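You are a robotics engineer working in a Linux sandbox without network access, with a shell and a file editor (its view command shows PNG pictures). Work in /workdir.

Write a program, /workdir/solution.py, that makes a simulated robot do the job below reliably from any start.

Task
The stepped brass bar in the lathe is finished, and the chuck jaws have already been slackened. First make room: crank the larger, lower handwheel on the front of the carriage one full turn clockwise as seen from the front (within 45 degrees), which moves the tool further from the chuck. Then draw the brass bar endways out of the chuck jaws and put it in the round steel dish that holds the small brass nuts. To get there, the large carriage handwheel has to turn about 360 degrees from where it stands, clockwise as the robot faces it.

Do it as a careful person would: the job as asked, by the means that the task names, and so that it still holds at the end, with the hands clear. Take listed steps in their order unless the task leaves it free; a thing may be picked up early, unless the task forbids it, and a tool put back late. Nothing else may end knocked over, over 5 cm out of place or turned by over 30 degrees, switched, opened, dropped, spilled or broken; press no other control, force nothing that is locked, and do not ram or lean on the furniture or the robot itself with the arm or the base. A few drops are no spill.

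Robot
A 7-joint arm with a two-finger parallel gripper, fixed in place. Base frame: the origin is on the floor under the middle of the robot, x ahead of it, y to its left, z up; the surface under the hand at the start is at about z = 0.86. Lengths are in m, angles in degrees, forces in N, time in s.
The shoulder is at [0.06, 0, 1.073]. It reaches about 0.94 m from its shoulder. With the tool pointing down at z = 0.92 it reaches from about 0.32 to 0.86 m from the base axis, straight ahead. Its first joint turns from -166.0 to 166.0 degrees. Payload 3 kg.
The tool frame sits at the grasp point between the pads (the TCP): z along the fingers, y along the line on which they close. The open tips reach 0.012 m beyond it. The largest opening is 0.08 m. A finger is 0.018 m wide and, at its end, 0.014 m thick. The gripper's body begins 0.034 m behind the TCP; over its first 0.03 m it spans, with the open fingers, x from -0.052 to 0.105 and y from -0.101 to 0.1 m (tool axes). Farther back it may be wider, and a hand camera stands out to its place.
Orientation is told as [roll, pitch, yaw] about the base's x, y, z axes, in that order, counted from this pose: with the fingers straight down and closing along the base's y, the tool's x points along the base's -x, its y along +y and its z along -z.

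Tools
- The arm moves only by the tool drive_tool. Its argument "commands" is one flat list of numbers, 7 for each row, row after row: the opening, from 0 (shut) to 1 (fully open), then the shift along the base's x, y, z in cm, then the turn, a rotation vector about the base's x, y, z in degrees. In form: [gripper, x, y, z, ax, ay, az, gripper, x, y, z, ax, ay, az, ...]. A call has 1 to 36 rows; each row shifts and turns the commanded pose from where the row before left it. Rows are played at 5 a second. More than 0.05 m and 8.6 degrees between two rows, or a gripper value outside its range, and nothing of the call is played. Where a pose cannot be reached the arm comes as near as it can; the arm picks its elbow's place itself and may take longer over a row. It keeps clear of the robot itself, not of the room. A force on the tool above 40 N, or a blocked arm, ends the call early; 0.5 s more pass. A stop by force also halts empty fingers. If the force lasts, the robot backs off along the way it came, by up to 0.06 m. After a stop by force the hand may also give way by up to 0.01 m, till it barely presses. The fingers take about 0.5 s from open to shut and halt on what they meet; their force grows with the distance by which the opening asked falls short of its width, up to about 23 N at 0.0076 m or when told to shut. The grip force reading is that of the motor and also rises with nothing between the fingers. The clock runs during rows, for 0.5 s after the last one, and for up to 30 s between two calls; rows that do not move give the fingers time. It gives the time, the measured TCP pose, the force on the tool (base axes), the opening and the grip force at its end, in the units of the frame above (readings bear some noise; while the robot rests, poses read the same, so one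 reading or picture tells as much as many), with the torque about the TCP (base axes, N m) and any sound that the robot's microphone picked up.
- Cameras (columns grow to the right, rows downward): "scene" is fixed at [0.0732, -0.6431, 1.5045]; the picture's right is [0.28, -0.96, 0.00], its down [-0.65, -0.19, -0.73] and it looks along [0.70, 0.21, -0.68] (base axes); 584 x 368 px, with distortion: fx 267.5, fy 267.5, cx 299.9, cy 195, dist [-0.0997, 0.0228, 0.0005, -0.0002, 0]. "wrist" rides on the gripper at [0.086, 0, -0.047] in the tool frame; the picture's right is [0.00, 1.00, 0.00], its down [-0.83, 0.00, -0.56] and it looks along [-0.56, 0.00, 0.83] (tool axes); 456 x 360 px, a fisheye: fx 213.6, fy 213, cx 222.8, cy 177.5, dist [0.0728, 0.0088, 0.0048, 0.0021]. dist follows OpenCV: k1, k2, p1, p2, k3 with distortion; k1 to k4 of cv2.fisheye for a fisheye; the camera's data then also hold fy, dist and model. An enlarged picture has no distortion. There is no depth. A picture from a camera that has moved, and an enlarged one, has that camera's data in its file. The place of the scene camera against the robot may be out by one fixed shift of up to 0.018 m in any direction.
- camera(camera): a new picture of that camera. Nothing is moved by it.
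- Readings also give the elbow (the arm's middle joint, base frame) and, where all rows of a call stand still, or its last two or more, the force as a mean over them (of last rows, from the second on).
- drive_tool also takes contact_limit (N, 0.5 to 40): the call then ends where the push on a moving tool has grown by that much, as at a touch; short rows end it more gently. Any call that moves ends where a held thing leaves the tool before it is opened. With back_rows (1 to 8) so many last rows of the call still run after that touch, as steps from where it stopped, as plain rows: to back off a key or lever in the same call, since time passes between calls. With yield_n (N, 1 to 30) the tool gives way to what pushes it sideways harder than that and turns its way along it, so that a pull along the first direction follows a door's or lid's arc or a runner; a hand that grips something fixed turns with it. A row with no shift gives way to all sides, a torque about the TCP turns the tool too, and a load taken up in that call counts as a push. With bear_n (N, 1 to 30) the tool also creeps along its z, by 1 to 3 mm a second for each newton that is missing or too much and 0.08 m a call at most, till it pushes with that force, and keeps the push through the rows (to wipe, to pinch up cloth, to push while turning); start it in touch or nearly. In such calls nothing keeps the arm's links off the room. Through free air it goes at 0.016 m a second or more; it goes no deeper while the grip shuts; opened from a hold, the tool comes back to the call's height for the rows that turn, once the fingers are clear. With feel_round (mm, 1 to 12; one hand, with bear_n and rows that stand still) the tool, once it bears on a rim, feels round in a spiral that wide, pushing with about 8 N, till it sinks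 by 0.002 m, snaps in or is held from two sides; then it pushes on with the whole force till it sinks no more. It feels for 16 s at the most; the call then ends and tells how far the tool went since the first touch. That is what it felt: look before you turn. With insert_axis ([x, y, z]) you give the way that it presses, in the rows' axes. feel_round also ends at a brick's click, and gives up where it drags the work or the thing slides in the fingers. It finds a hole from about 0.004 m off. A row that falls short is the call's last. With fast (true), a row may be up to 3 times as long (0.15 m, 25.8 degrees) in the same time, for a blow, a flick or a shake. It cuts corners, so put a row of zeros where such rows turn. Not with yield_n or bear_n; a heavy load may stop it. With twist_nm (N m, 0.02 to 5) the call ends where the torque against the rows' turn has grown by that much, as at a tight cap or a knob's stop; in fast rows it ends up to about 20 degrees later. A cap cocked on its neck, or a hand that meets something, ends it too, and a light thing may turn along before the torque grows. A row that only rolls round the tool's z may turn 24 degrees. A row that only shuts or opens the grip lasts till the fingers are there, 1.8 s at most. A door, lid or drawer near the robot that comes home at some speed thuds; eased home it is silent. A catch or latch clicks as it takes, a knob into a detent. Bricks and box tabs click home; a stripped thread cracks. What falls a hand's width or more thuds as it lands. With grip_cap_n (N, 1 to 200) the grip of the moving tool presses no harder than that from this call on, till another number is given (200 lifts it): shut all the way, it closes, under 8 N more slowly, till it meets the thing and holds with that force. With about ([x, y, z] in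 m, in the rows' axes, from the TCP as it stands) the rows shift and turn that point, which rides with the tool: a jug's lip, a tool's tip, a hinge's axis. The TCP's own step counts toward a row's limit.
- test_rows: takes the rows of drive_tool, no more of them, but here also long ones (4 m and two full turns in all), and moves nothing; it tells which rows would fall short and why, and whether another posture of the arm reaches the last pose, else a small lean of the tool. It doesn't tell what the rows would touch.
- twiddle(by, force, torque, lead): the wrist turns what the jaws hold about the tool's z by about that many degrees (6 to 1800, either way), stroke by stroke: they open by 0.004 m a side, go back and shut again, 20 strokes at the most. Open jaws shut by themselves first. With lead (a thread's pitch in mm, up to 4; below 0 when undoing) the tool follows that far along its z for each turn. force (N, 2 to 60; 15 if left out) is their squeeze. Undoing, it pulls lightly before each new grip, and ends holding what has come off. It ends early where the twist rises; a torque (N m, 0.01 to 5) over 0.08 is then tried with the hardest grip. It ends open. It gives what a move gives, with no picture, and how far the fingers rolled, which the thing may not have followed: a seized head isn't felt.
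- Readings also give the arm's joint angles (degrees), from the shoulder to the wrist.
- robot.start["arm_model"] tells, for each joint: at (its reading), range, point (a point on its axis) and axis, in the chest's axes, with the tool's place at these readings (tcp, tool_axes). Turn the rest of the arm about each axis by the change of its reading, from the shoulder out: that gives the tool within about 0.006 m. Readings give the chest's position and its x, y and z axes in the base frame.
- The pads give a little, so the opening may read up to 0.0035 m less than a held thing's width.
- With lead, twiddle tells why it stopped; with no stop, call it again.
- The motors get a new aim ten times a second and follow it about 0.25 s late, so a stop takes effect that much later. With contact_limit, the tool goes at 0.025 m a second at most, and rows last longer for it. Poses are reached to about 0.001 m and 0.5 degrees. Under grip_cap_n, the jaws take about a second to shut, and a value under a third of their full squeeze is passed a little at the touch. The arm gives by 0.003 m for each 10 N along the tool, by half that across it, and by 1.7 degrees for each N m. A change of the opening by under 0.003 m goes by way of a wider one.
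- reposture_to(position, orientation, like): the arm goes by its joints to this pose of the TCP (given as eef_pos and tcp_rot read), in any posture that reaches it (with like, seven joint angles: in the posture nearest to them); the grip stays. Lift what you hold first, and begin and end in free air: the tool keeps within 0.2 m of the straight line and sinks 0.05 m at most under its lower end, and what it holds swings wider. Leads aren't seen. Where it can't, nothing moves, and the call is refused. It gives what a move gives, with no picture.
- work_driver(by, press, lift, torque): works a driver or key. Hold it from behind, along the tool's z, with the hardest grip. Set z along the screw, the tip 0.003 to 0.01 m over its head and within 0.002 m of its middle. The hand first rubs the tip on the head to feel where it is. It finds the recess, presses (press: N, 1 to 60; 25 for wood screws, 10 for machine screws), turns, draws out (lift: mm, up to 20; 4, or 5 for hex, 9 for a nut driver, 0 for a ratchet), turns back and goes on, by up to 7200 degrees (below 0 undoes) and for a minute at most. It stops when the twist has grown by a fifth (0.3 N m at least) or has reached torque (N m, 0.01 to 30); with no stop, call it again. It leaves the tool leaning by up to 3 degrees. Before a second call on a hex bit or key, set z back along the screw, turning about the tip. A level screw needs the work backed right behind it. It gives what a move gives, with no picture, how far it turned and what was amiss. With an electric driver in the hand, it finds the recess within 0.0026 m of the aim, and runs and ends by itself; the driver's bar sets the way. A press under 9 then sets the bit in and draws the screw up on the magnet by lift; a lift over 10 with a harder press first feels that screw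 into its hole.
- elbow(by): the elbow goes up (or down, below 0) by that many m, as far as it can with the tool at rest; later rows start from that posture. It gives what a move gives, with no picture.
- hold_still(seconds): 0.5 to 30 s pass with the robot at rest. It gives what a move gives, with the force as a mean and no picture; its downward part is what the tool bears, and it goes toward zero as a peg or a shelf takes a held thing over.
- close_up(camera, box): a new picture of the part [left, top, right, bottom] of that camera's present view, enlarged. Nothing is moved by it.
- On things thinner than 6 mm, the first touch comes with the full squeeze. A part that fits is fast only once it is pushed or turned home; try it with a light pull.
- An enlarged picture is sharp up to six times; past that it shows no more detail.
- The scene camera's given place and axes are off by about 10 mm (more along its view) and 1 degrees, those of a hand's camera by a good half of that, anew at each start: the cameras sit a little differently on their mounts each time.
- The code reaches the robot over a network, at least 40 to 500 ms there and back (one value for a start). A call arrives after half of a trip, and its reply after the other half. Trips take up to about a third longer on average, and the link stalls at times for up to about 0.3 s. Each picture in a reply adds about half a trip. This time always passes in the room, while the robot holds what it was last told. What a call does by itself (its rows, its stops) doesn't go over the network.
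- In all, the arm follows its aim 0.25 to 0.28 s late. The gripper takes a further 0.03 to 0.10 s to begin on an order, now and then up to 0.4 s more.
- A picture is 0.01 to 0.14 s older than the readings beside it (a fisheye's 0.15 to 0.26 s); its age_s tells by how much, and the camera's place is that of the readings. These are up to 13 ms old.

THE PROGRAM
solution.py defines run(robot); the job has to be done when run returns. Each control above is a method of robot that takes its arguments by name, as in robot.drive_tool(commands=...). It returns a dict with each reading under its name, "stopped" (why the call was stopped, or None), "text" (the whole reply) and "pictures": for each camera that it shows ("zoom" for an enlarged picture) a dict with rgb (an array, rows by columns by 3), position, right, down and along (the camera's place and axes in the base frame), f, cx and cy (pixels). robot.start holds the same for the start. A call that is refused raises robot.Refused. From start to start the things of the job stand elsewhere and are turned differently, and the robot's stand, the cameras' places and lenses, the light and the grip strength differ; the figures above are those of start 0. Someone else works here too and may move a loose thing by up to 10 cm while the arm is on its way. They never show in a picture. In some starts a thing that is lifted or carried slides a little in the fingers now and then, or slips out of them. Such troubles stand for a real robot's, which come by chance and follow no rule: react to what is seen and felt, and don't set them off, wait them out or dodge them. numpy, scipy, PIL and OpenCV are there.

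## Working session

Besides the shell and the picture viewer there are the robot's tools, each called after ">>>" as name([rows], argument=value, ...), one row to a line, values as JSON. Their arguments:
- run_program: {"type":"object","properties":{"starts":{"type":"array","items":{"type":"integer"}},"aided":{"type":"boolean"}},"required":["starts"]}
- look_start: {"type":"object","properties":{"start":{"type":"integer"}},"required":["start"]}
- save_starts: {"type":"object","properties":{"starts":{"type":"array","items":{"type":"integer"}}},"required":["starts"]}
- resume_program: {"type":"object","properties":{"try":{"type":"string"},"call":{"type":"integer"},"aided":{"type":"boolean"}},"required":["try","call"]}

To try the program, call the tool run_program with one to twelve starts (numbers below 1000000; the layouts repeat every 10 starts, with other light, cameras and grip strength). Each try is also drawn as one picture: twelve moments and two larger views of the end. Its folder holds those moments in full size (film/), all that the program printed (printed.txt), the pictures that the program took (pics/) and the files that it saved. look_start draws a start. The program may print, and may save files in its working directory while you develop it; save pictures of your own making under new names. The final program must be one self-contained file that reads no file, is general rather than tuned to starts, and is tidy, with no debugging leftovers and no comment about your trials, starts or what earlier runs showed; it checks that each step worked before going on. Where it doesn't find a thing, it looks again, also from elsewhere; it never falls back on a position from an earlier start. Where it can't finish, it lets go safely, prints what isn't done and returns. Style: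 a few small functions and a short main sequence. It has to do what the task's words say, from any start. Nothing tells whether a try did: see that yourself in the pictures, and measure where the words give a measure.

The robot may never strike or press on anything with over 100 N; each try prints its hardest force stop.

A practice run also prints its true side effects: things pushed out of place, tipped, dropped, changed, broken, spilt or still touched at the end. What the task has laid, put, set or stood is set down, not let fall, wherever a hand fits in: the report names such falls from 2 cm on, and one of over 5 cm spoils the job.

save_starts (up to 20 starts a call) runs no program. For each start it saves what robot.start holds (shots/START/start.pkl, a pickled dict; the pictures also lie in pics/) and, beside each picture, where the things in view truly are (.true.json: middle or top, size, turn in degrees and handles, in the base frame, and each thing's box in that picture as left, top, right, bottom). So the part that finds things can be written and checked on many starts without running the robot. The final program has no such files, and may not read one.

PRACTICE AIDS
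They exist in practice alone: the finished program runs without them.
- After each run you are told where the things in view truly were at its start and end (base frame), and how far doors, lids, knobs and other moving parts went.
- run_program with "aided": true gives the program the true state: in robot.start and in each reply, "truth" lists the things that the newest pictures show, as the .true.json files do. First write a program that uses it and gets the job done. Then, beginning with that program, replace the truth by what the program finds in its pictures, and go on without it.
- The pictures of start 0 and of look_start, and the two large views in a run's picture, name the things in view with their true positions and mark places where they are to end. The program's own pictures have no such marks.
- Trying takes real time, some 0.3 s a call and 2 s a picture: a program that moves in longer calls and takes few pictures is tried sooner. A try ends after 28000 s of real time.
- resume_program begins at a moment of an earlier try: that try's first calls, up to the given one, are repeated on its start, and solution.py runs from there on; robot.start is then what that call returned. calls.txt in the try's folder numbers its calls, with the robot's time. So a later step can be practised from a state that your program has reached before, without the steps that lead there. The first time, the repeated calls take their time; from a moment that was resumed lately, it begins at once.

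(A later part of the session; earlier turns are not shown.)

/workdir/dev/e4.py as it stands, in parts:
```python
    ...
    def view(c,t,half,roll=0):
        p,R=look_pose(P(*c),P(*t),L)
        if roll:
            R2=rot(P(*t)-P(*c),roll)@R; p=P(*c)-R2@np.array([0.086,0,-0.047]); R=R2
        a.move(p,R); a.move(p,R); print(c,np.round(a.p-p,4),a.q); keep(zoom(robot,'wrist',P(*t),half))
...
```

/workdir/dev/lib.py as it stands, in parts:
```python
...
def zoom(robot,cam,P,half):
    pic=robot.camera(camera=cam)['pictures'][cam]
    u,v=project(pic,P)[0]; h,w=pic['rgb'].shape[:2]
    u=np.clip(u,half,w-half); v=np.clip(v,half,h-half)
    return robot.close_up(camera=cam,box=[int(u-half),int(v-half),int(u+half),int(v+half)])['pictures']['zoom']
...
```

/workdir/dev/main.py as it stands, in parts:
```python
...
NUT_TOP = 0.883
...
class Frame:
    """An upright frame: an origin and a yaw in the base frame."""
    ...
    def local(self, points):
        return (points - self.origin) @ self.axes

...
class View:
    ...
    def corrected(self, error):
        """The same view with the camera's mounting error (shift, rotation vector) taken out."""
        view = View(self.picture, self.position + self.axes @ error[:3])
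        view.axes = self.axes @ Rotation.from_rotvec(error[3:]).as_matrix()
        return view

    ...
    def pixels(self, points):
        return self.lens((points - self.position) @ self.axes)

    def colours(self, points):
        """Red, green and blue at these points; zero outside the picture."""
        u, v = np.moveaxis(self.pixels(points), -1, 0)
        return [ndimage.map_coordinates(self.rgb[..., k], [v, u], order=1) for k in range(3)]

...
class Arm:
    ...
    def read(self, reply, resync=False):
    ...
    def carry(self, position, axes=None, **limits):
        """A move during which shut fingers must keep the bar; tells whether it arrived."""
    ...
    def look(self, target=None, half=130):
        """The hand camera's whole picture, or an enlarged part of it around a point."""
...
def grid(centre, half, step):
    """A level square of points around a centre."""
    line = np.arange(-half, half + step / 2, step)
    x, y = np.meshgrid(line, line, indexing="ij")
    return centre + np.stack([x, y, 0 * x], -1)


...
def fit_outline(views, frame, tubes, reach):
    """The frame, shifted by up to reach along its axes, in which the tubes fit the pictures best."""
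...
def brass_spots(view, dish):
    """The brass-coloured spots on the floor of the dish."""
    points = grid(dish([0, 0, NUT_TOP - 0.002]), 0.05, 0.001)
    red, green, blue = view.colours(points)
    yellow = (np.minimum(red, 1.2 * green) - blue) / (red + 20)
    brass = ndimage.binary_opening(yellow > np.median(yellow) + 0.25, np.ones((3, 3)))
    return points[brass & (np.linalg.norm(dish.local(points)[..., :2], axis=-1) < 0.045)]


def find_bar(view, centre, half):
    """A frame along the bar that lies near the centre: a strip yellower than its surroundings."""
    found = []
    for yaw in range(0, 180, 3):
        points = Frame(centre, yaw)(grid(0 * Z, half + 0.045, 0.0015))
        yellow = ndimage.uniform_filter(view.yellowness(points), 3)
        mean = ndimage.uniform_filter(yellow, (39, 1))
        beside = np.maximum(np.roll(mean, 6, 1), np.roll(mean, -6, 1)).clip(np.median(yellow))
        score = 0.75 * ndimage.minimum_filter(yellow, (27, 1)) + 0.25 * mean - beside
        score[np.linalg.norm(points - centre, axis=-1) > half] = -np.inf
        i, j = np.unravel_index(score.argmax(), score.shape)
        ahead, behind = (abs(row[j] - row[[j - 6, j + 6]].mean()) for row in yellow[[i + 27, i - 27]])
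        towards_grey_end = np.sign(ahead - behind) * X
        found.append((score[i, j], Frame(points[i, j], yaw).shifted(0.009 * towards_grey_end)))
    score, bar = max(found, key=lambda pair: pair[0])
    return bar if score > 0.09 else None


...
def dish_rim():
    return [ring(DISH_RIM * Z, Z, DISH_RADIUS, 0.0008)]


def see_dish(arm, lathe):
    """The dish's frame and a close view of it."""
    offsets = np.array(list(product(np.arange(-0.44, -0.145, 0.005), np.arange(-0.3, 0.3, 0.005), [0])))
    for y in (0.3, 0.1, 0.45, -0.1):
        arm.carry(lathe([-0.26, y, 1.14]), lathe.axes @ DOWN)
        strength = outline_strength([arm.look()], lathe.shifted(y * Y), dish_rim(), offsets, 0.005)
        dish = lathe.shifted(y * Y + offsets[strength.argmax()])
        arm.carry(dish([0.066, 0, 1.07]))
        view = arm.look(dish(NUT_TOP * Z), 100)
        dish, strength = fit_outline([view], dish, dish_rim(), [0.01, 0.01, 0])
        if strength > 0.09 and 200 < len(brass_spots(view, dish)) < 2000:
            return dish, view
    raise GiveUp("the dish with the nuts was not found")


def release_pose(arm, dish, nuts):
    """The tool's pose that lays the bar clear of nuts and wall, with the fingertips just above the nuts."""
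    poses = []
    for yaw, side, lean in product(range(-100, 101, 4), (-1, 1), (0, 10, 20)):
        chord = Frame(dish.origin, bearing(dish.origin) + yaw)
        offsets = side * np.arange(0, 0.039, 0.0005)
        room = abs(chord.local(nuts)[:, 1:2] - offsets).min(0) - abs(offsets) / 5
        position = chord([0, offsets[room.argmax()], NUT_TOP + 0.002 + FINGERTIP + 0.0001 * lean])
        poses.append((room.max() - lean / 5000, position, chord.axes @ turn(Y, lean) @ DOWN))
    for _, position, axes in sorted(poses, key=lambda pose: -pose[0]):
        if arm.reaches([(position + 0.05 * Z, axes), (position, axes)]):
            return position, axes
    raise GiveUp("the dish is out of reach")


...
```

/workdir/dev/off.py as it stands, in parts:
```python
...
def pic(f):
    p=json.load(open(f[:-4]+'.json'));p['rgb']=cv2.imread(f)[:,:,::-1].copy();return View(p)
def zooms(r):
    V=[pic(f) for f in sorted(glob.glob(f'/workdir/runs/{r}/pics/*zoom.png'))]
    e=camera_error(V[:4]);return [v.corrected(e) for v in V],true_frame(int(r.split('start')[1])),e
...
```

View /tmp/m.png

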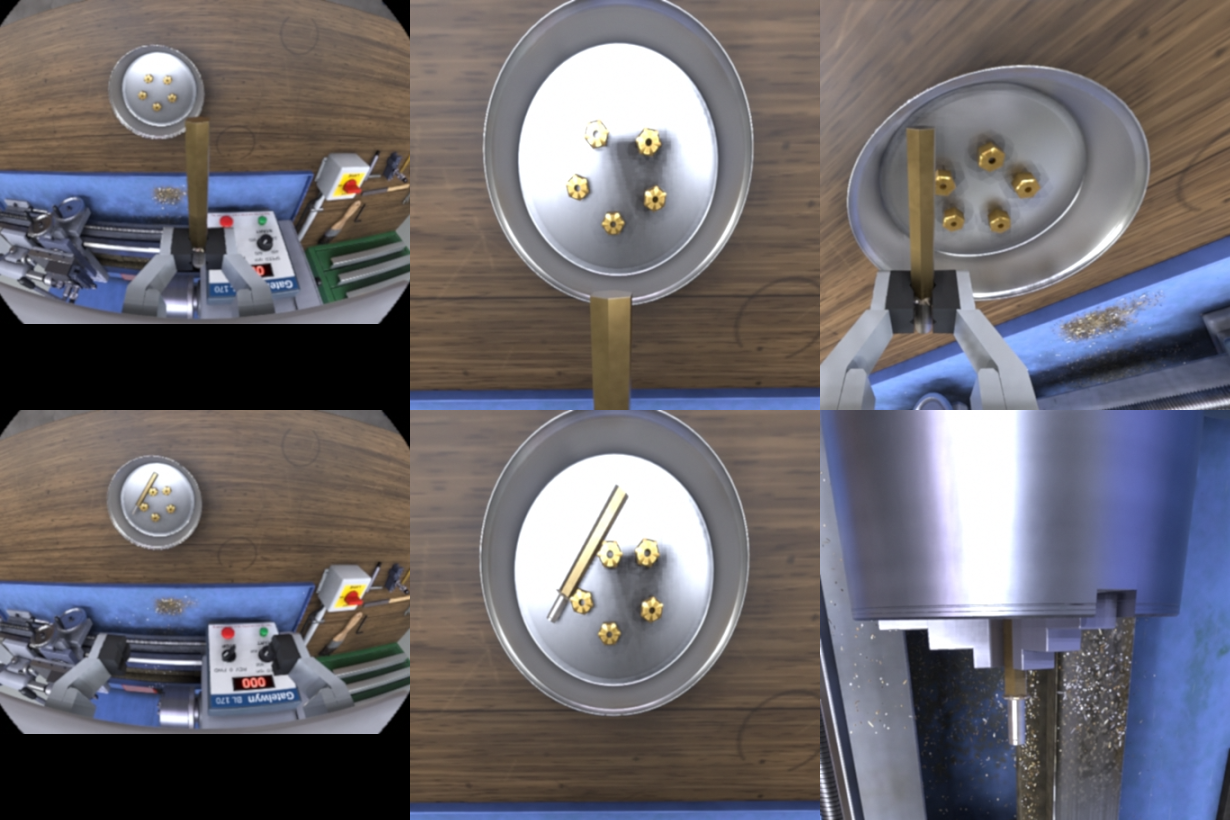

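```bash
cd /workdir && cat dev/off.py && cat > dev/t15.py <<'E'
exec(open('/workdir/dev/off.py').read())
import matplotlib
from PIL import Image
r=sys.argv[1]
fs=sorted(glob.glob(f'/workdir/runs/{r}/pics/*zoom.png'))
V,L,e=zooms(r)
v=pic(fs[10]).corrected(e)
dish,s=fit_outline([v],Frame([.296,.218,0],L.yaw),dish_rim(),[.01,.01,0])
print(dish.origin,s)
n=brass_spots(v,dish);print(len(n))
im=v.rgb.astype(np.uint8).copy()
for u,w in v.pixels(n).astype(int): im[w,u]=(255,0,0)
Image.fromarray(im).save('/tmp/a.png')
class A:
    def reaches(s,p):return True
p,ax=release_pose(A(),dish,n);print(p-dish.origin,ax.round(2))
E
sed -i '/matplotlib/d' dev/t15.py; python dev/t15.py 056_start260412
```

```text
import json,glob,sys,time,pickle
exec(open('/workdir/dev/main.py').read())
np.set_printoptions(precision=1,suppress=True,linewidth=170)
LAY={0:(.689,.21,45),1:(.654,.245,45),3:(.636,-.289,0),4:(.583,.316,45),6:(.686,-.289,0),8:(.442,.528,45),9:(.387,-.654,-45)}
LAY.update({7:LAY[0],2:LAY[1],5:LAY[4]})
def true_frame(s):x,y,a=LAY[s%10];return Frame([x,y,0],a)
def pic(f):
    p=json.load(open(f[:-4]+'.json'));p['rgb']=cv2.imread(f)[:,:,::-1].copy();return View(p)
def zooms(r):
    V=[pic(f) for f in sorted(glob.glob(f'/workdir/runs/{r}/pics/*zoom.png'))]
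    e=camera_error(V[:4]);return [v.corrected(e) for v in V],true_frame(int(r.split('start')[1])),e
def draw(v,frame,tubes,sc=1.,gain=1.3,im=None,col=(0,255,0)):
    if im is None:im=cv2.resize(np.clip(v.rgb[:,:,::-1]*gain,0,255).astype(np.uint8),None,fx=sc,fy=sc,interpolation=cv2.INTER_CUBIC).copy()
    for m,dr,th in tubes:
        m,dr=frame(m),dr@frame.axes.T;a=np.cross(dr,m-v.position);h=th/np.sqrt(1-th**2/(a**2).sum(1,keepdims=True))
        for s in(1,-1):
            for u,w in v.pixels(m+s*h*unit(a)):cv2.circle(im,(int((u+.5)*sc),int((w+.5)*sc)),1,col,-1)
    return im
[0.3 0.2 0. ] 0.13086633
484
[-0.  -0.   0.9] [[-0.8  0.6  0. ]
 [ 0.6  0.8  0. ]
 [ 0.   0.  -1. ]]
```

View /tmp/a.png

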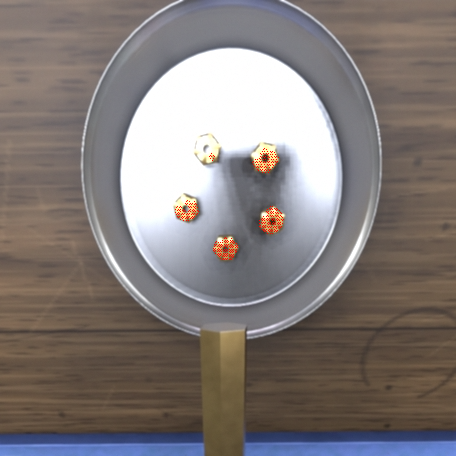

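```bash
cd /workdir && cp dev/main.py dev/v5.py && cat > dev/t16.py <<'E'
exec(open('/workdir/dev/off.py').read())
from multiprocessing import Pool
DISH={0:(.32,.204),1:(.163,.33),2:(.296,.218),3:(.448,.032),4:(.243,.255),5:(.193,.404),6:(.385,.002),7:(.215,.412),8:(.15,.481),9:(.519,-.172)}
def gl(view,dish): return np.mean(np.min(view.colours(grid(dish(NUT_TOP * Z), 0.035, 0.002)), 0) > 240)
def br(view,dish): return np.mean(np.min(view.colours(grid(dish(NUT_TOP * Z), 0.035, 0.002)), 0))
def job(d):
    r=d.split('/')[-1]
    fs=sorted(glob.glob(d+'/pics/*zoom.png'))
    if len(fs)<13:return r+' -'
    V,L,e=zooms(r)
    dish=Frame([*DISH[int(r.split('start')[1])%10],0],L.yaw)
    o=f'{r:18s}'
    for k in (10,12):
        d2,s=fit_outline([V[k]],dish,dish_rim(),[.006,.006,0])
        o+=f' | glare {gl(V[k],d2):.2f} mean {br(V[k],d2):.0f} rim {s:.2f} spots {len(brass_spots(V[k],d2))}'
    o+=' bar '+str(find_bar(V[12],d2((NUT_TOP-.005)*Z),.06) is not None)
    return o
if __name__=='__main__':
    for s in Pool(6).map(job,sorted(sum((glob.glob(f'/workdir/runs/{n}_start*') for n in sys.argv[1:]),[]))):print(s)
E
python dev/t16.py 055 056
```

```text
055_start15152     | glare 0.00 mean 115 rim 0.16 spots 717 | glare 0.00 mean 110 rim 0.17 spots 1161 bar True
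055_start3033      | glare 0.00 mean 131 rim 0.17 spots 750 | glare 0.00 mean 116 rim 0.17 spots 1202 bar True
055_start68        | glare 0.03 mean 124 rim 0.16 spots 712 | glare 0.11 mean 129 rim 0.17 spots 1178 bar True
055_start69        | glare 0.00 mean 100 rim 0.16 spots 746 | glare 0.00 mean 76 rim 0.18 spots 1216 bar True
056_start117737    | glare 0.12 mean 137 rim 0.16 spots 643 | glare 0.09 mean 125 rim 0.17 spots 1060 bar True
056_start260412    | glare 0.28 mean 169 rim 0.13 spots 484 | glare 0.20 mean 159 rim 0.15 spots 699 bar False
056_start33784     | glare 0.15 mean 127 rim 0.16 spots 707 | glare 0.13 mean 118 rim 0.18 spots 1177 bar True
056_start480215    | glare 0.07 mean 130 rim 0.16 spots 716 | glare 0.08 mean 123 rim 0.17 spots 1187 bar True
056_start51230     | glare 0.15 mean 142 rim 0.17 spots 675 | glare 0.11 mean 130 rim 0.18 spots 1062 bar True
056_start6626      | glare 0.00 mean 110 rim 0.16 spots 737 | glare 0.10 mean 113 rim 0.18 spots 1200 bar True
056_start7311      | glare 0.08 mean 115 rim 0.18 spots 756 | glare 0.00 mean 96 rim 0.20 spots 1238 bar True
056_start84448     | glare 0.17 mean 148 rim 0.16 spots 715 | glare 0.11 mean 132 rim 0.18 spots 1218 bar True
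056_start905559    | glare 0.19 mean 147 rim 0.14 spots 753 | glare 0.17 mean 141 rim 0.16 spots 1169 bar True
056_start9153      | glare 0.00 mean 107 rim 0.15 spots 720 | glare 0.00 mean 101 rim 0.17 spots 1170 bar True
```

```bash
cd /workdir && python - <<'E'
s=open('dev/main.py').read()
def rep(a,b):
    global s
    assert s.count(a)==1,a
    s=s.replace(a,b)
rep('''def find_bar(view, centre, half):''','''def glare(view, dish):
    """The share of the dish's floor that is overexposed."""
    return np.mean(np.min(view.colours(grid(dish(NUT_TOP * Z), 0.035, 0.002)), 0) > 240)


def find_bar(view, centre, half):''')
rep('''def see_dish(arm, lathe):
''','''def look_into_dish(arm, dish):
    """A close view of the dish: from above, or from the side if there is less glare."""
    views = []
    for side in (0, -0.09, 0.09):
        arm.carry(dish([0.066, side, 1.07]))
        views.append(arm.look(dish(NUT_TOP * Z), 100))
        if glare(views[-1], dish) < 0.05:
            break
    return min(views, key=lambda view: glare(view, dish))


def see_dish(arm, lathe):
''')
rep('''        arm.carry(dish([0.066, 0, 1.07]))
        view = arm.look(dish(NUT_TOP * Z), 100)
        dish, strength''','''        view = look_into_dish(arm, dish)
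        dish, strength''')
rep("np.arange(0, 0.039, 0.0005)","np.arange(0, 0.02, 0.0005)")
open('dev/main.py','w').write(s)
E
cp dev/main.py solution.py
```

```text
(no output)
```

>>> run_program(starts=[260412,905559,84448,51230])

```text
start 260412: the program ran to its end; ended at 177 s after 129 calls; force stops 0; side effects: none; picture: runs/057_start260412/film.png
truly, at the start (base frame, m): large carriage handwheel middle [0.64, 0.231, 0.92], turned to 1890.0 degrees (shut 0.0, open 360.0); stepped brass bar middle [0.592, 0.483, 1.051], turned 45.0 degrees; steel parts dish middle [0.296, 0.218, 0.881], turned -35.0 degrees; tool post lever middle [0.673, 0.278, 1.101], turned to 0.0 degrees (shut 0.0, open 90.0); cross slide handwheel middle [0.626, 0.197, 0.998], turned to 0.0 degrees (shut 0.0, open 360.0); swarf-covered tool holder middle [0.67, 0.335, 1.073], turned -45.0 degrees; top slide middle [0.703, 0.282, 1.038], slid to -0.0 (shut -0.008, open 0.03); spare union nut middle [0.317, 0.203, 0.878], turned -35.0 degrees; spare union nut middle [0.316, 0.233, 0.878], turned -12.0 degrees; spare union nut middle [0.288, 0.193, 0.878], turned 57.0 degrees; chuck jaw middle [0.574, 0.469, 1.045], slid to 0.0008 (shut -0.001, open 0.009); spare union nut middle [0.287, 0.242, 0.878], turned 11.0 degrees; spare union nut middle [0.27, 0.217, 0.878], turned 34.0 degrees; cross slide middle [0.719, 0.286, 1.004], slid to 0.0 (shut -0.02, open 0.012); chuck jaw middle [0.594, 0.488, 1.075], slid to 0.0008 (shut -0.001, open 0.009); direction switch middle [0.394, 0.486, 0.985], turned to 45.0 degrees (shut -45.0, open 45.0)
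truly, at the end (base frame, m): large carriage handwheel middle [0.654, 0.217, 0.92], turned to 2252.8 degrees (shut 0.0, open 360.0); stepped brass bar middle [0.305, 0.217, 0.878], turned -108.0 degrees; steel parts dish middle [0.296, 0.218, 0.881], turned -35.0 degrees; spare union nut middle [0.287, 0.242, 0.878], turned 11.0 degrees; direction switch middle [0.394, 0.486, 0.985], turned to 45.0 degrees (shut -45.0, open 45.0); spare union nut middle [0.316, 0.233, 0.878], turned -12.0 degrees; spare union nut middle [0.27, 0.217, 0.878], turned 34.0 degrees; spare union nut middle [0.317, 0.203, 0.878], turned -35.0 degrees; spare union nut middle [0.288, 0.193, 0.878], turned 57.0 degrees; speed dial middle [0.34, 0.541, 0.987], turned to 40.0 degrees (shut -120.0, open 120.0); red stop button middle [0.392, 0.488, 0.932], slid to -0.0 (shut 0.0, open 0.005); green start button middle [0.336, 0.546, 0.932], slid to -0.0 (shut 0.0, open 0.005); chuck jaw middle [0.574, 0.469, 1.045], slid to 0.0008 (shut -0.001, open 0.009); lathe chuck middle [0.564, 0.511, 1.052], turned to -0.0 degrees (shut 0.0, open 360.0); black rubber mat middle [0.47, 0.613, 1.127], turned -45.0 degrees; chuck jaw middle [0.594, 0.488, 1.075], slid to 0.0008 (shut -0.001, open 0.009)
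truly, parts that move: large carriage handwheel turns from 0 (shut) to 360 (open) degrees: 1890 at the start, 1888.3 to 2252.8 on the way, 2252.8 at the end; tool post lever turns from 0 (shut) to 90 (open) degrees: 0 at the start, 0 to 0 on the way, 0 at the end; cross slide handwheel turns from 0 (shut) to 360 (open) degrees: 0 at the start, 0 to 0.2 on the way, 0.2 at the end; top slide slides from -8 (shut) to 30 (open) mm: -0 at the start, -0 to -0 on the way, -0 at the end; chuck jaw slides from -1 (shut) to 9 (open) mm: 0.8 at the start, 0.8 to 0.8 on the way, 0.8 at the end; cross slide slides from -20 (shut) to 12 (open) mm: 0 at the start, 0 to 0 on the way, 0 at the end; direction switch turns from -45 (shut) to 45 (open) degrees: 45 at the start, 45 to 45 on the way, 45 at the end; lathe chuck turns from 0 (shut) to 360 (open) degrees: -0 at the start, -0 to -0 on the way, -0 at the end

start 905559: the program ran to its end; ended at 209 s after 129 calls; force stops 0; side effects: none; picture: runs/057_start905559/film.png
truly, at the start (base frame, m): large carriage handwheel middle [0.373, -0.64, 0.92], turned to 1890.0 degrees (shut 0.0, open 360.0); stepped brass bar middle [0.624, -0.591, 1.051], turned -45.0 degrees; steel parts dish middle [0.519, -0.172, 0.881], turned 12.0 degrees; speed dial middle [0.682, -0.34, 0.987], turned to 40.0 degrees (shut -120.0, open 120.0); direction switch middle [0.628, -0.394, 0.985], turned to 45.0 degrees (shut -45.0, open 45.0); green start button middle [0.687, -0.336, 0.932], slid to -0.0 (shut 0.0, open 0.005); red stop button middle [0.63, -0.392, 0.932], slid to -0.0 (shut 0.0, open 0.005)
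truly, at the end (base frame, m): large carriage handwheel middle [0.359, -0.654, 0.92], turned to 2251.5 degrees (shut 0.0, open 360.0); stepped brass bar middle [0.523, -0.178, 0.878], turned -24.0 degrees; steel parts dish middle [0.519, -0.172, 0.881], turned 12.0 degrees; red isolator switch middle [0.767, -0.138, 0.93], turned to 90.0 degrees (shut 0.0, open 90.0); speed dial middle [0.682, -0.34, 0.987], turned to 40.0 degrees (shut -120.0, open 120.0); spare union nut middle [0.544, -0.167, 0.878], turned 12.0 degrees; spare union nut middle [0.532, -0.195, 0.878], turned 104.0 degrees; spare union nut middle [0.522, -0.147, 0.878], turned 35.0 degrees; spare union nut middle [0.5, -0.191, 0.878], turned 82.0 degrees; green start button middle [0.687, -0.336, 0.932], slid to -0.0 (shut 0.0, open 0.005); spare union nut middle [0.495, -0.162, 0.878], turned 58.0 degrees; direction switch middle [0.628, -0.394, 0.985], turned to 45.0 degrees (shut -45.0, open 45.0); red stop button middle [0.63, -0.392, 0.932], slid to -0.0 (shut 0.0, open 0.005); belt door middle [0.853, -0.369, 1.015], turned to 0.0 degrees (shut 0.0, open 88.0); chuck key middle [0.84, -0.048, 0.866], turned 47.0 degrees; black rubber mat middle [0.755, -0.47, 1.127], turned -135.0 degrees
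truly, parts that move: large carriage handwheel turns from 0 (shut) to 360 (open) degrees: 1890 at the start, 1889.8 to 2251.5 on the way, 2251.5 at the end; speed dial turns from -120 (shut) to 120 (open) degrees: 40 at the start, 40 to 40 on the way, 40 at the end; direction switch turns from -45 (shut) to 45 (open) degrees: 45 at the start, 45 to 45 on the way, 45 at the end; green start button slides from 0 (shut) to 5 (open) mm: -0 at the start, -0 to -0 on the way, -0 at the end; red stop button slides from 0 (shut) to 5 (open) mm: -0 at the start, -0 to -0 on the way, -0 at the end; tool post lever turns from 0 (shut) to 90 (open) degrees: 0 at the start, 0 to 0 on the way, 0 at the end; cross slide handwheel turns from 0 (shut) to 360 (open) degrees: 0 at the start, 0 to 0.2 on the way, 0.2 at the end; chuck jaw slides from -1 (shut) to 9 (open) mm: 0.8 at the start, 0.8 to 0.8 on the way, 0.8 at the end

start 84448: the program ran to its end; ended at 220 s after 129 calls; force stops 0; side effects: none; picture: runs/057_start84448/film.png
truly, at the start (base frame, m): large carriage handwheel middle [0.428, 0.514, 0.92], turned to 1890.0 degrees (shut 0.0, open 360.0); stepped brass bar middle [0.379, 0.766, 1.051], turned 45.0 degrees; steel parts dish middle [0.15, 0.481, 0.881], turned 69.0 degrees; spare union nut middle [0.128, 0.466, 0.878], turned 115.0 degrees; spare union nut middle [0.157, 0.456, 0.878], turned 138.0 degrees; spare union nut middle [0.129, 0.497, 0.878], turned 92.0 degrees; spare union nut middle [0.176, 0.48, 0.878], turned 161.0 degrees; spare union nut middle [0.159, 0.505, 0.878], turned 69.0 degrees; cross slide handwheel middle [0.414, 0.48, 0.998], turned to 0.0 degrees (shut 0.0, open 360.0); tool post lever middle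 [0.461, 0.561, 1.101], turned to 0.0 degrees (shut 0.0, open 90.0); direction switch middle [0.182, 0.769, 0.985], turned to 45.0 degrees (shut -45.0, open 45.0)
truly, at the end (base frame, m): large carriage handwheel middle [0.442, 0.5, 0.92], turned to 2250.1 degrees (shut 0.0, open 360.0); stepped brass bar middle [0.138, 0.484, 0.878], turned 179.0 degrees; steel parts dish middle [0.15, 0.481, 0.881], turned 69.0 degrees; direction switch middle [0.182, 0.769, 0.985], turned to 45.0 degrees (shut -45.0, open 45.0); spare union nut middle [0.159, 0.505, 0.878], turned 69.0 degrees; spare union nut middle [0.126, 0.498, 0.878], turned 94.0 degrees; spare union nut middle [0.176, 0.48, 0.878], turned 161.0 degrees; spare union nut middle [0.127, 0.466, 0.878], turned 117.0 degrees; spare union nut middle [0.157, 0.456, 0.878], turned 138.0 degrees; red stop button middle [0.18, 0.771, 0.932], slid to -0.0 (shut 0.0, open 0.005); speed dial middle [0.127, 0.824, 0.987], turned to 40.0 degrees (shut -120.0, open 120.0); green start button middle [0.124, 0.829, 0.932], slid to -0.0 (shut 0.0, open 0.005); chuck jaw middle [0.362, 0.752, 1.045], slid to 0.0008 (shut -0.001, open 0.009); lathe chuck middle [0.351, 0.793, 1.052], turned to -0.0 degrees (shut 0.0, open 360.0); chuck jaw middle [0.382, 0.771, 1.075], slid to 0.0008 (shut -0.001, open 0.009); chuck jaw middle [0.39, 0.78, 1.036], slid to 0.0008 (shut -0.001, open 0.009)
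truly, parts that move: large carriage handwheel turns from 0 (shut) to 360 (open) degrees: 1890 at the start, 1889.6 to 2250.1 on the way, 2250.1 at the end; cross slide handwheel turns from 0 (shut) to 360 (open) degrees: 0 at the start, 0 to 0.2 on the way, 0.2 at the end; tool post lever turns from 0 (shut) to 90 (open) degrees: 0 at the start, 0 to 0 on the way, 0 at the end; direction switch turns from -45 (shut) to 45 (open) degrees: 45 at the start, 45 to 45 on the way, 45 at the end; chuck jaw slides from -1 (shut) to 9 (open) mm: 0.8 at the start, 0.8 to 0.8 on the way, 0.8 at the end; lathe chuck turns from 0 (shut) to 360 (open) degrees: -0 at the start, -0 to -0 on the way, -0 at the end; red stop button slides from 0 (shut) to 5 (open) mm: -0 at the start, -0 to -0 on the way, -0 at the end; top slide slides from -8 (shut) to 30 (open) mm: -0 at the start, -0 to -0 on the way, -0 at the end

start 51230: the program ran to its end; ended at 196 s after 128 calls; force stops 0; side effects: none; picture: runs/057_start51230/film.png
truly, at the start (base frame, m): large carriage handwheel middle [0.676, 0.196, 0.92], turned to 1890.0 degrees (shut 0.0, open 360.0); stepped brass bar middle [0.627, 0.447, 1.051], turned 45.0 degrees; steel parts dish middle [0.32, 0.204, 0.881], turned -168.0 degrees; cross slide handwheel middle [0.662, 0.161, 0.998], turned to 0.0 degrees (shut 0.0, open 360.0); tool post lever middle [0.709, 0.242, 1.101], turned to 0.0 degrees (shut 0.0, open 90.0); top slide middle [0.739, 0.246, 1.038], slid to -0.0 (shut -0.008, open 0.03); small top slide handwheel middle [0.817, 0.167, 1.033], turned to 0.0 degrees (shut 0.0, open 360.0); swarf-covered tool holder middle [0.705, 0.3, 1.073], turned -45.0 degrees; feed lever middle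 [0.739, 0.137, 0.93], turned to 0.0 degrees (shut 0.0, open 50.0); cross slide middle [0.754, 0.251, 1.004], slid to 0.0 (shut -0.02, open 0.012); tailstock clamp lever middle [0.914, 0.087, 1.043], turned to 0.0 degrees (shut 0.0, open 60.0); tailstock quill middle [0.867, 0.208, 1.052], slid to 0.0 (shut 0.0, open 0.036)
truly, at the end (base frame, m): large carriage handwheel middle [0.69, 0.182, 0.92], turned to 2249.9 degrees (shut 0.0, open 360.0); stepped brass bar middle [0.312, 0.193, 0.878], turned -130.0 degrees; steel parts dish middle [0.32, 0.204, 0.881], turned -168.0 degrees; spare union nut middle [0.337, 0.223, 0.878], turned -99.0 degrees; spare union nut middle [0.344, 0.193, 0.878], turned -122.0 degrees; spare union nut middle [0.306, 0.226, 0.878], turned -76.0 degrees; spare union nut middle [0.315, 0.175, 0.878], turned -139.0 degrees; spare union nut middle [0.292, 0.195, 0.878], turned -169.0 degrees; direction switch middle [0.429, 0.451, 0.985], turned to 45.0 degrees (shut -45.0, open 45.0); red stop button middle [0.427, 0.453, 0.932], slid to -0.0 (shut 0.0, open 0.005); speed dial middle [0.375, 0.505, 0.987], turned to 40.0 degrees (shut -120.0, open 120.0); green start button middle [0.372, 0.51, 0.932], slid to -0.0 (shut 0.0, open 0.005); chuck jaw middle [0.61, 0.433, 1.045], slid to 0.0008 (shut -0.001, open 0.009); lathe chuck middle [0.599, 0.475, 1.052], turned to -0.0 degrees (shut 0.0, open 360.0); chuck jaw middle [0.629, 0.453, 1.075], slid to 0.0008 (shut -0.001, open 0.009); cross slide handwheel middle [0.676, 0.147, 0.998], turned to 0.2 degrees (shut 0.0, open 360.0)
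truly, parts that move: large carriage handwheel turns from 0 (shut) to 360 (open) degrees: 1890 at the start, 1888.9 to 2249.9 on the way, 2249.9 at the end; cross slide handwheel turns from 0 (shut) to 360 (open) degrees: 0 at the start, 0 to 0.2 on the way, 0.2 at the end; tool post lever turns from 0 (shut) to 90 (open) degrees: 0 at the start, 0 to 0 on the way, 0 at the end; top slide slides from -8 (shut) to 30 (open) mm: -0 at the start, -0 to -0 on the way, -0 at the end; small top slide handwheel turns from 0 (shut) to 360 (open) degrees: 0 at the start, 0 to 0 on the way, 0 at the end; feed lever turns from 0 (shut) to 50 (open) degrees: 0 at the start, 0 to 0.1 on the way, 0.1 at the end; cross slide slides from -20 (shut) to 12 (open) mm: 0 at the start, 0 to 0 on the way, 0 at the end; tailstock clamp lever turns from 0 (shut) to 60 (open) degrees: 0 at the start, 0 to 0 on the way, 0 at the end
```

```bash
cd /workdir && cat > dev/t17.py <<'E'
exec(open('/workdir/dev/off.py').read())
from PIL import Image
DISH={0:(.32,.204),1:(.163,.33),2:(.296,.218),3:(.448,.032),4:(.243,.255),5:(.193,.404),6:(.385,.002),7:(.215,.412),8:(.15,.481),9:(.519,-.172)}
rows=[]
for d in sorted(glob.glob('/workdir/runs/057_*')):
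    r=d.split('/')[-1];V,L,e=zooms(r);ims=[]
    D=Frame([*DISH[int(r.split('start')[1])%10],0],L.yaw)
    for v in V[10:13]:
        dish,s=fit_outline([v],D,dish_rim(),[.008,.008,0]);n=brass_spots(v,dish)
        print(r,'glare %.2f rim %.2f'%(glare(v,dish),s),'dish err',1000*D.local(dish.origin)[:2],len(n),'nuts mean',1000*D.local(n).mean(0)[:2])
        im=v.rgb.astype(np.uint8).copy()
        for u,w in v.pixels(n).astype(int): im[w,u]=(255,0,0)
        ims.append(cv2.resize(im,(300,300),interpolation=cv2.INTER_AREA))
    ims.append(cv2.resize(V[13].rgb.astype(np.uint8),(300,300),interpolation=cv2.INTER_AREA))
    rows.append(np.hstack(ims))
Image.fromarray(np.vstack(rows)).save('/tmp/a.png')
E
python dev/t17.py
```

```text
057_start260412 glare 0.21 rim 0.14 dish err [ 0.7 -1.9] 573 nuts mean [5.2 2.4]
057_start260412 glare 0.25 rim 0.15 dish err [ 0.7 -2.6] 603 nuts mean [6.2 0.5]
057_start260412 glare 0.41 rim 0.16 dish err [0.7 0. ] 420 nuts mean [12.3 -3.5]
057_start51230 glare 0.15 rim 0.16 dish err [-0.8 -2.6] 667 nuts mean [1.2 0.3]
057_start51230 glare 0.18 rim 0.17 dish err [-1.2 -3. ] 659 nuts mean [ 3.  -1.3]
057_start51230 glare 0.00 rim 0.18 dish err [-1.6 -0.4] 621 nuts mean [ 4.  -3.4]
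057_start84448 glare 0.12 rim 0.16 dish err [-0.1 -1.5] 735 nuts mean [ 1.1 -0.7]
057_start84448 glare 0.25 rim 0.20 dish err [-0.1 -1.5] 727 nuts mean [ 3.3 -0.2]
057_start84448 glare 0.25 rim 0.20 dish err [-0.1 -0.1] 724 nuts mean [ 3.4 -0.9]
057_start905559 glare 0.20 rim 0.15 dish err [-0.1 -2.7] 748 nuts mean [ 2.8 -1.3]
057_start905559 glare 0.21 rim 0.17 dish err [-0.1 -2.2] 760 nuts mean [ 1.6 -0.7]
057_start905559 glare 0.40 rim 0.18 dish err [-0.1 -0.4] 719 nuts mean [ 1.9 -1.2]
```

View /tmp/a.png

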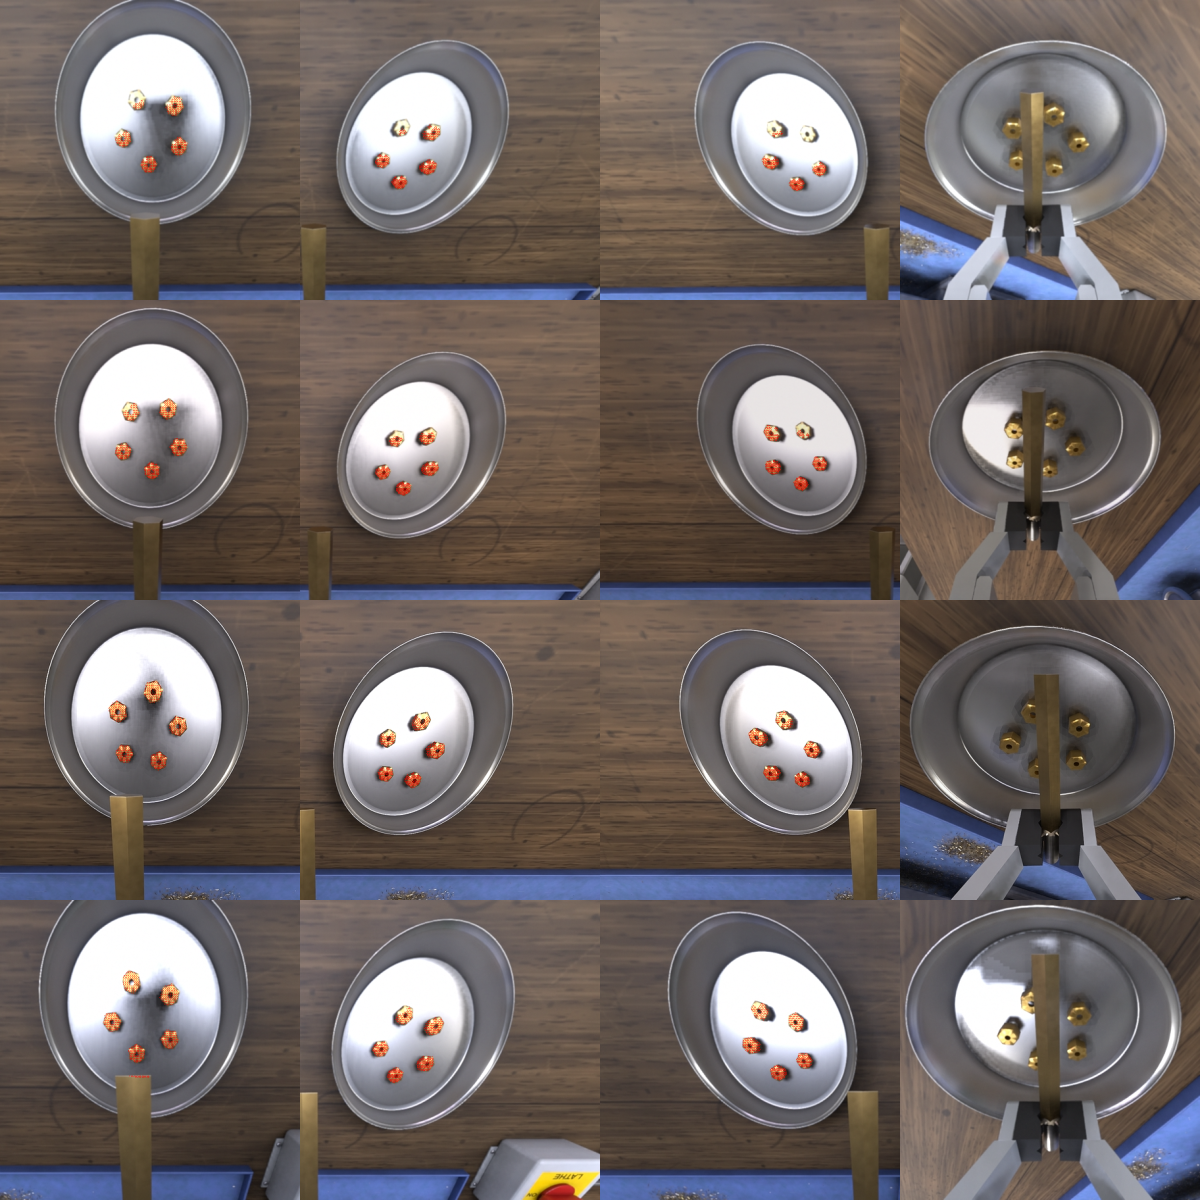

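```bash
cd /workdir && python - <<'E'
s=open('dev/main.py').read()
def rep(a,b):
    global s
    assert s.count(a)==1,a
    s=s.replace(a,b)
rep('''    return np.mean(np.min(view.colours(grid(dish(NUT_TOP * Z), 0.035, 0.002)), 0) > 240)''',
'''    floor = np.min(view.colours(grid(dish(NUT_TOP * Z), 0.035, 0.002)), 0)
    return np.mean(floor > 0.9 * np.percentile(view.rgb, 99.9))''')
rep('''from above, or from the side if there is less glare."""''','''past the held bar, from a place where it doesn't glare."""''')
rep('''    for side in (0, -0.09, 0.09):
        arm.carry(dish([0.066, side, 1.07]))''','''    for x, y in ((-0.01, 0.09), (-0.01, -0.09), (0.066, 0)):
        arm.carry(dish([x, y, 1.07]))''')
rep("grid(dish([0, 0, NUT_TOP - 0.002]), 0.05, 0.001)","grid(dish([0, 0, NUT_TOP - 0.004]), 0.05, 0.001)")
open('dev/main.py','w').write(s)
E
cat dev/resume.py; cp dev/main.py solution.py; cat >> solution.py <<'E'


def glare(view, dish, _g=glare):
    g = _g(view, dish)
    print("glare", round(g, 2))
    return 1 + g
E
```

```text
def resumed(robot,opening):
    class R:
        start={**robot.hold_still(seconds=.5),'pictures':robot.camera(camera='wrist')['pictures']}
        def __getattr__(s,n):return getattr(robot,n)
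    a=Arm(R());a.opening=opening;return a
```

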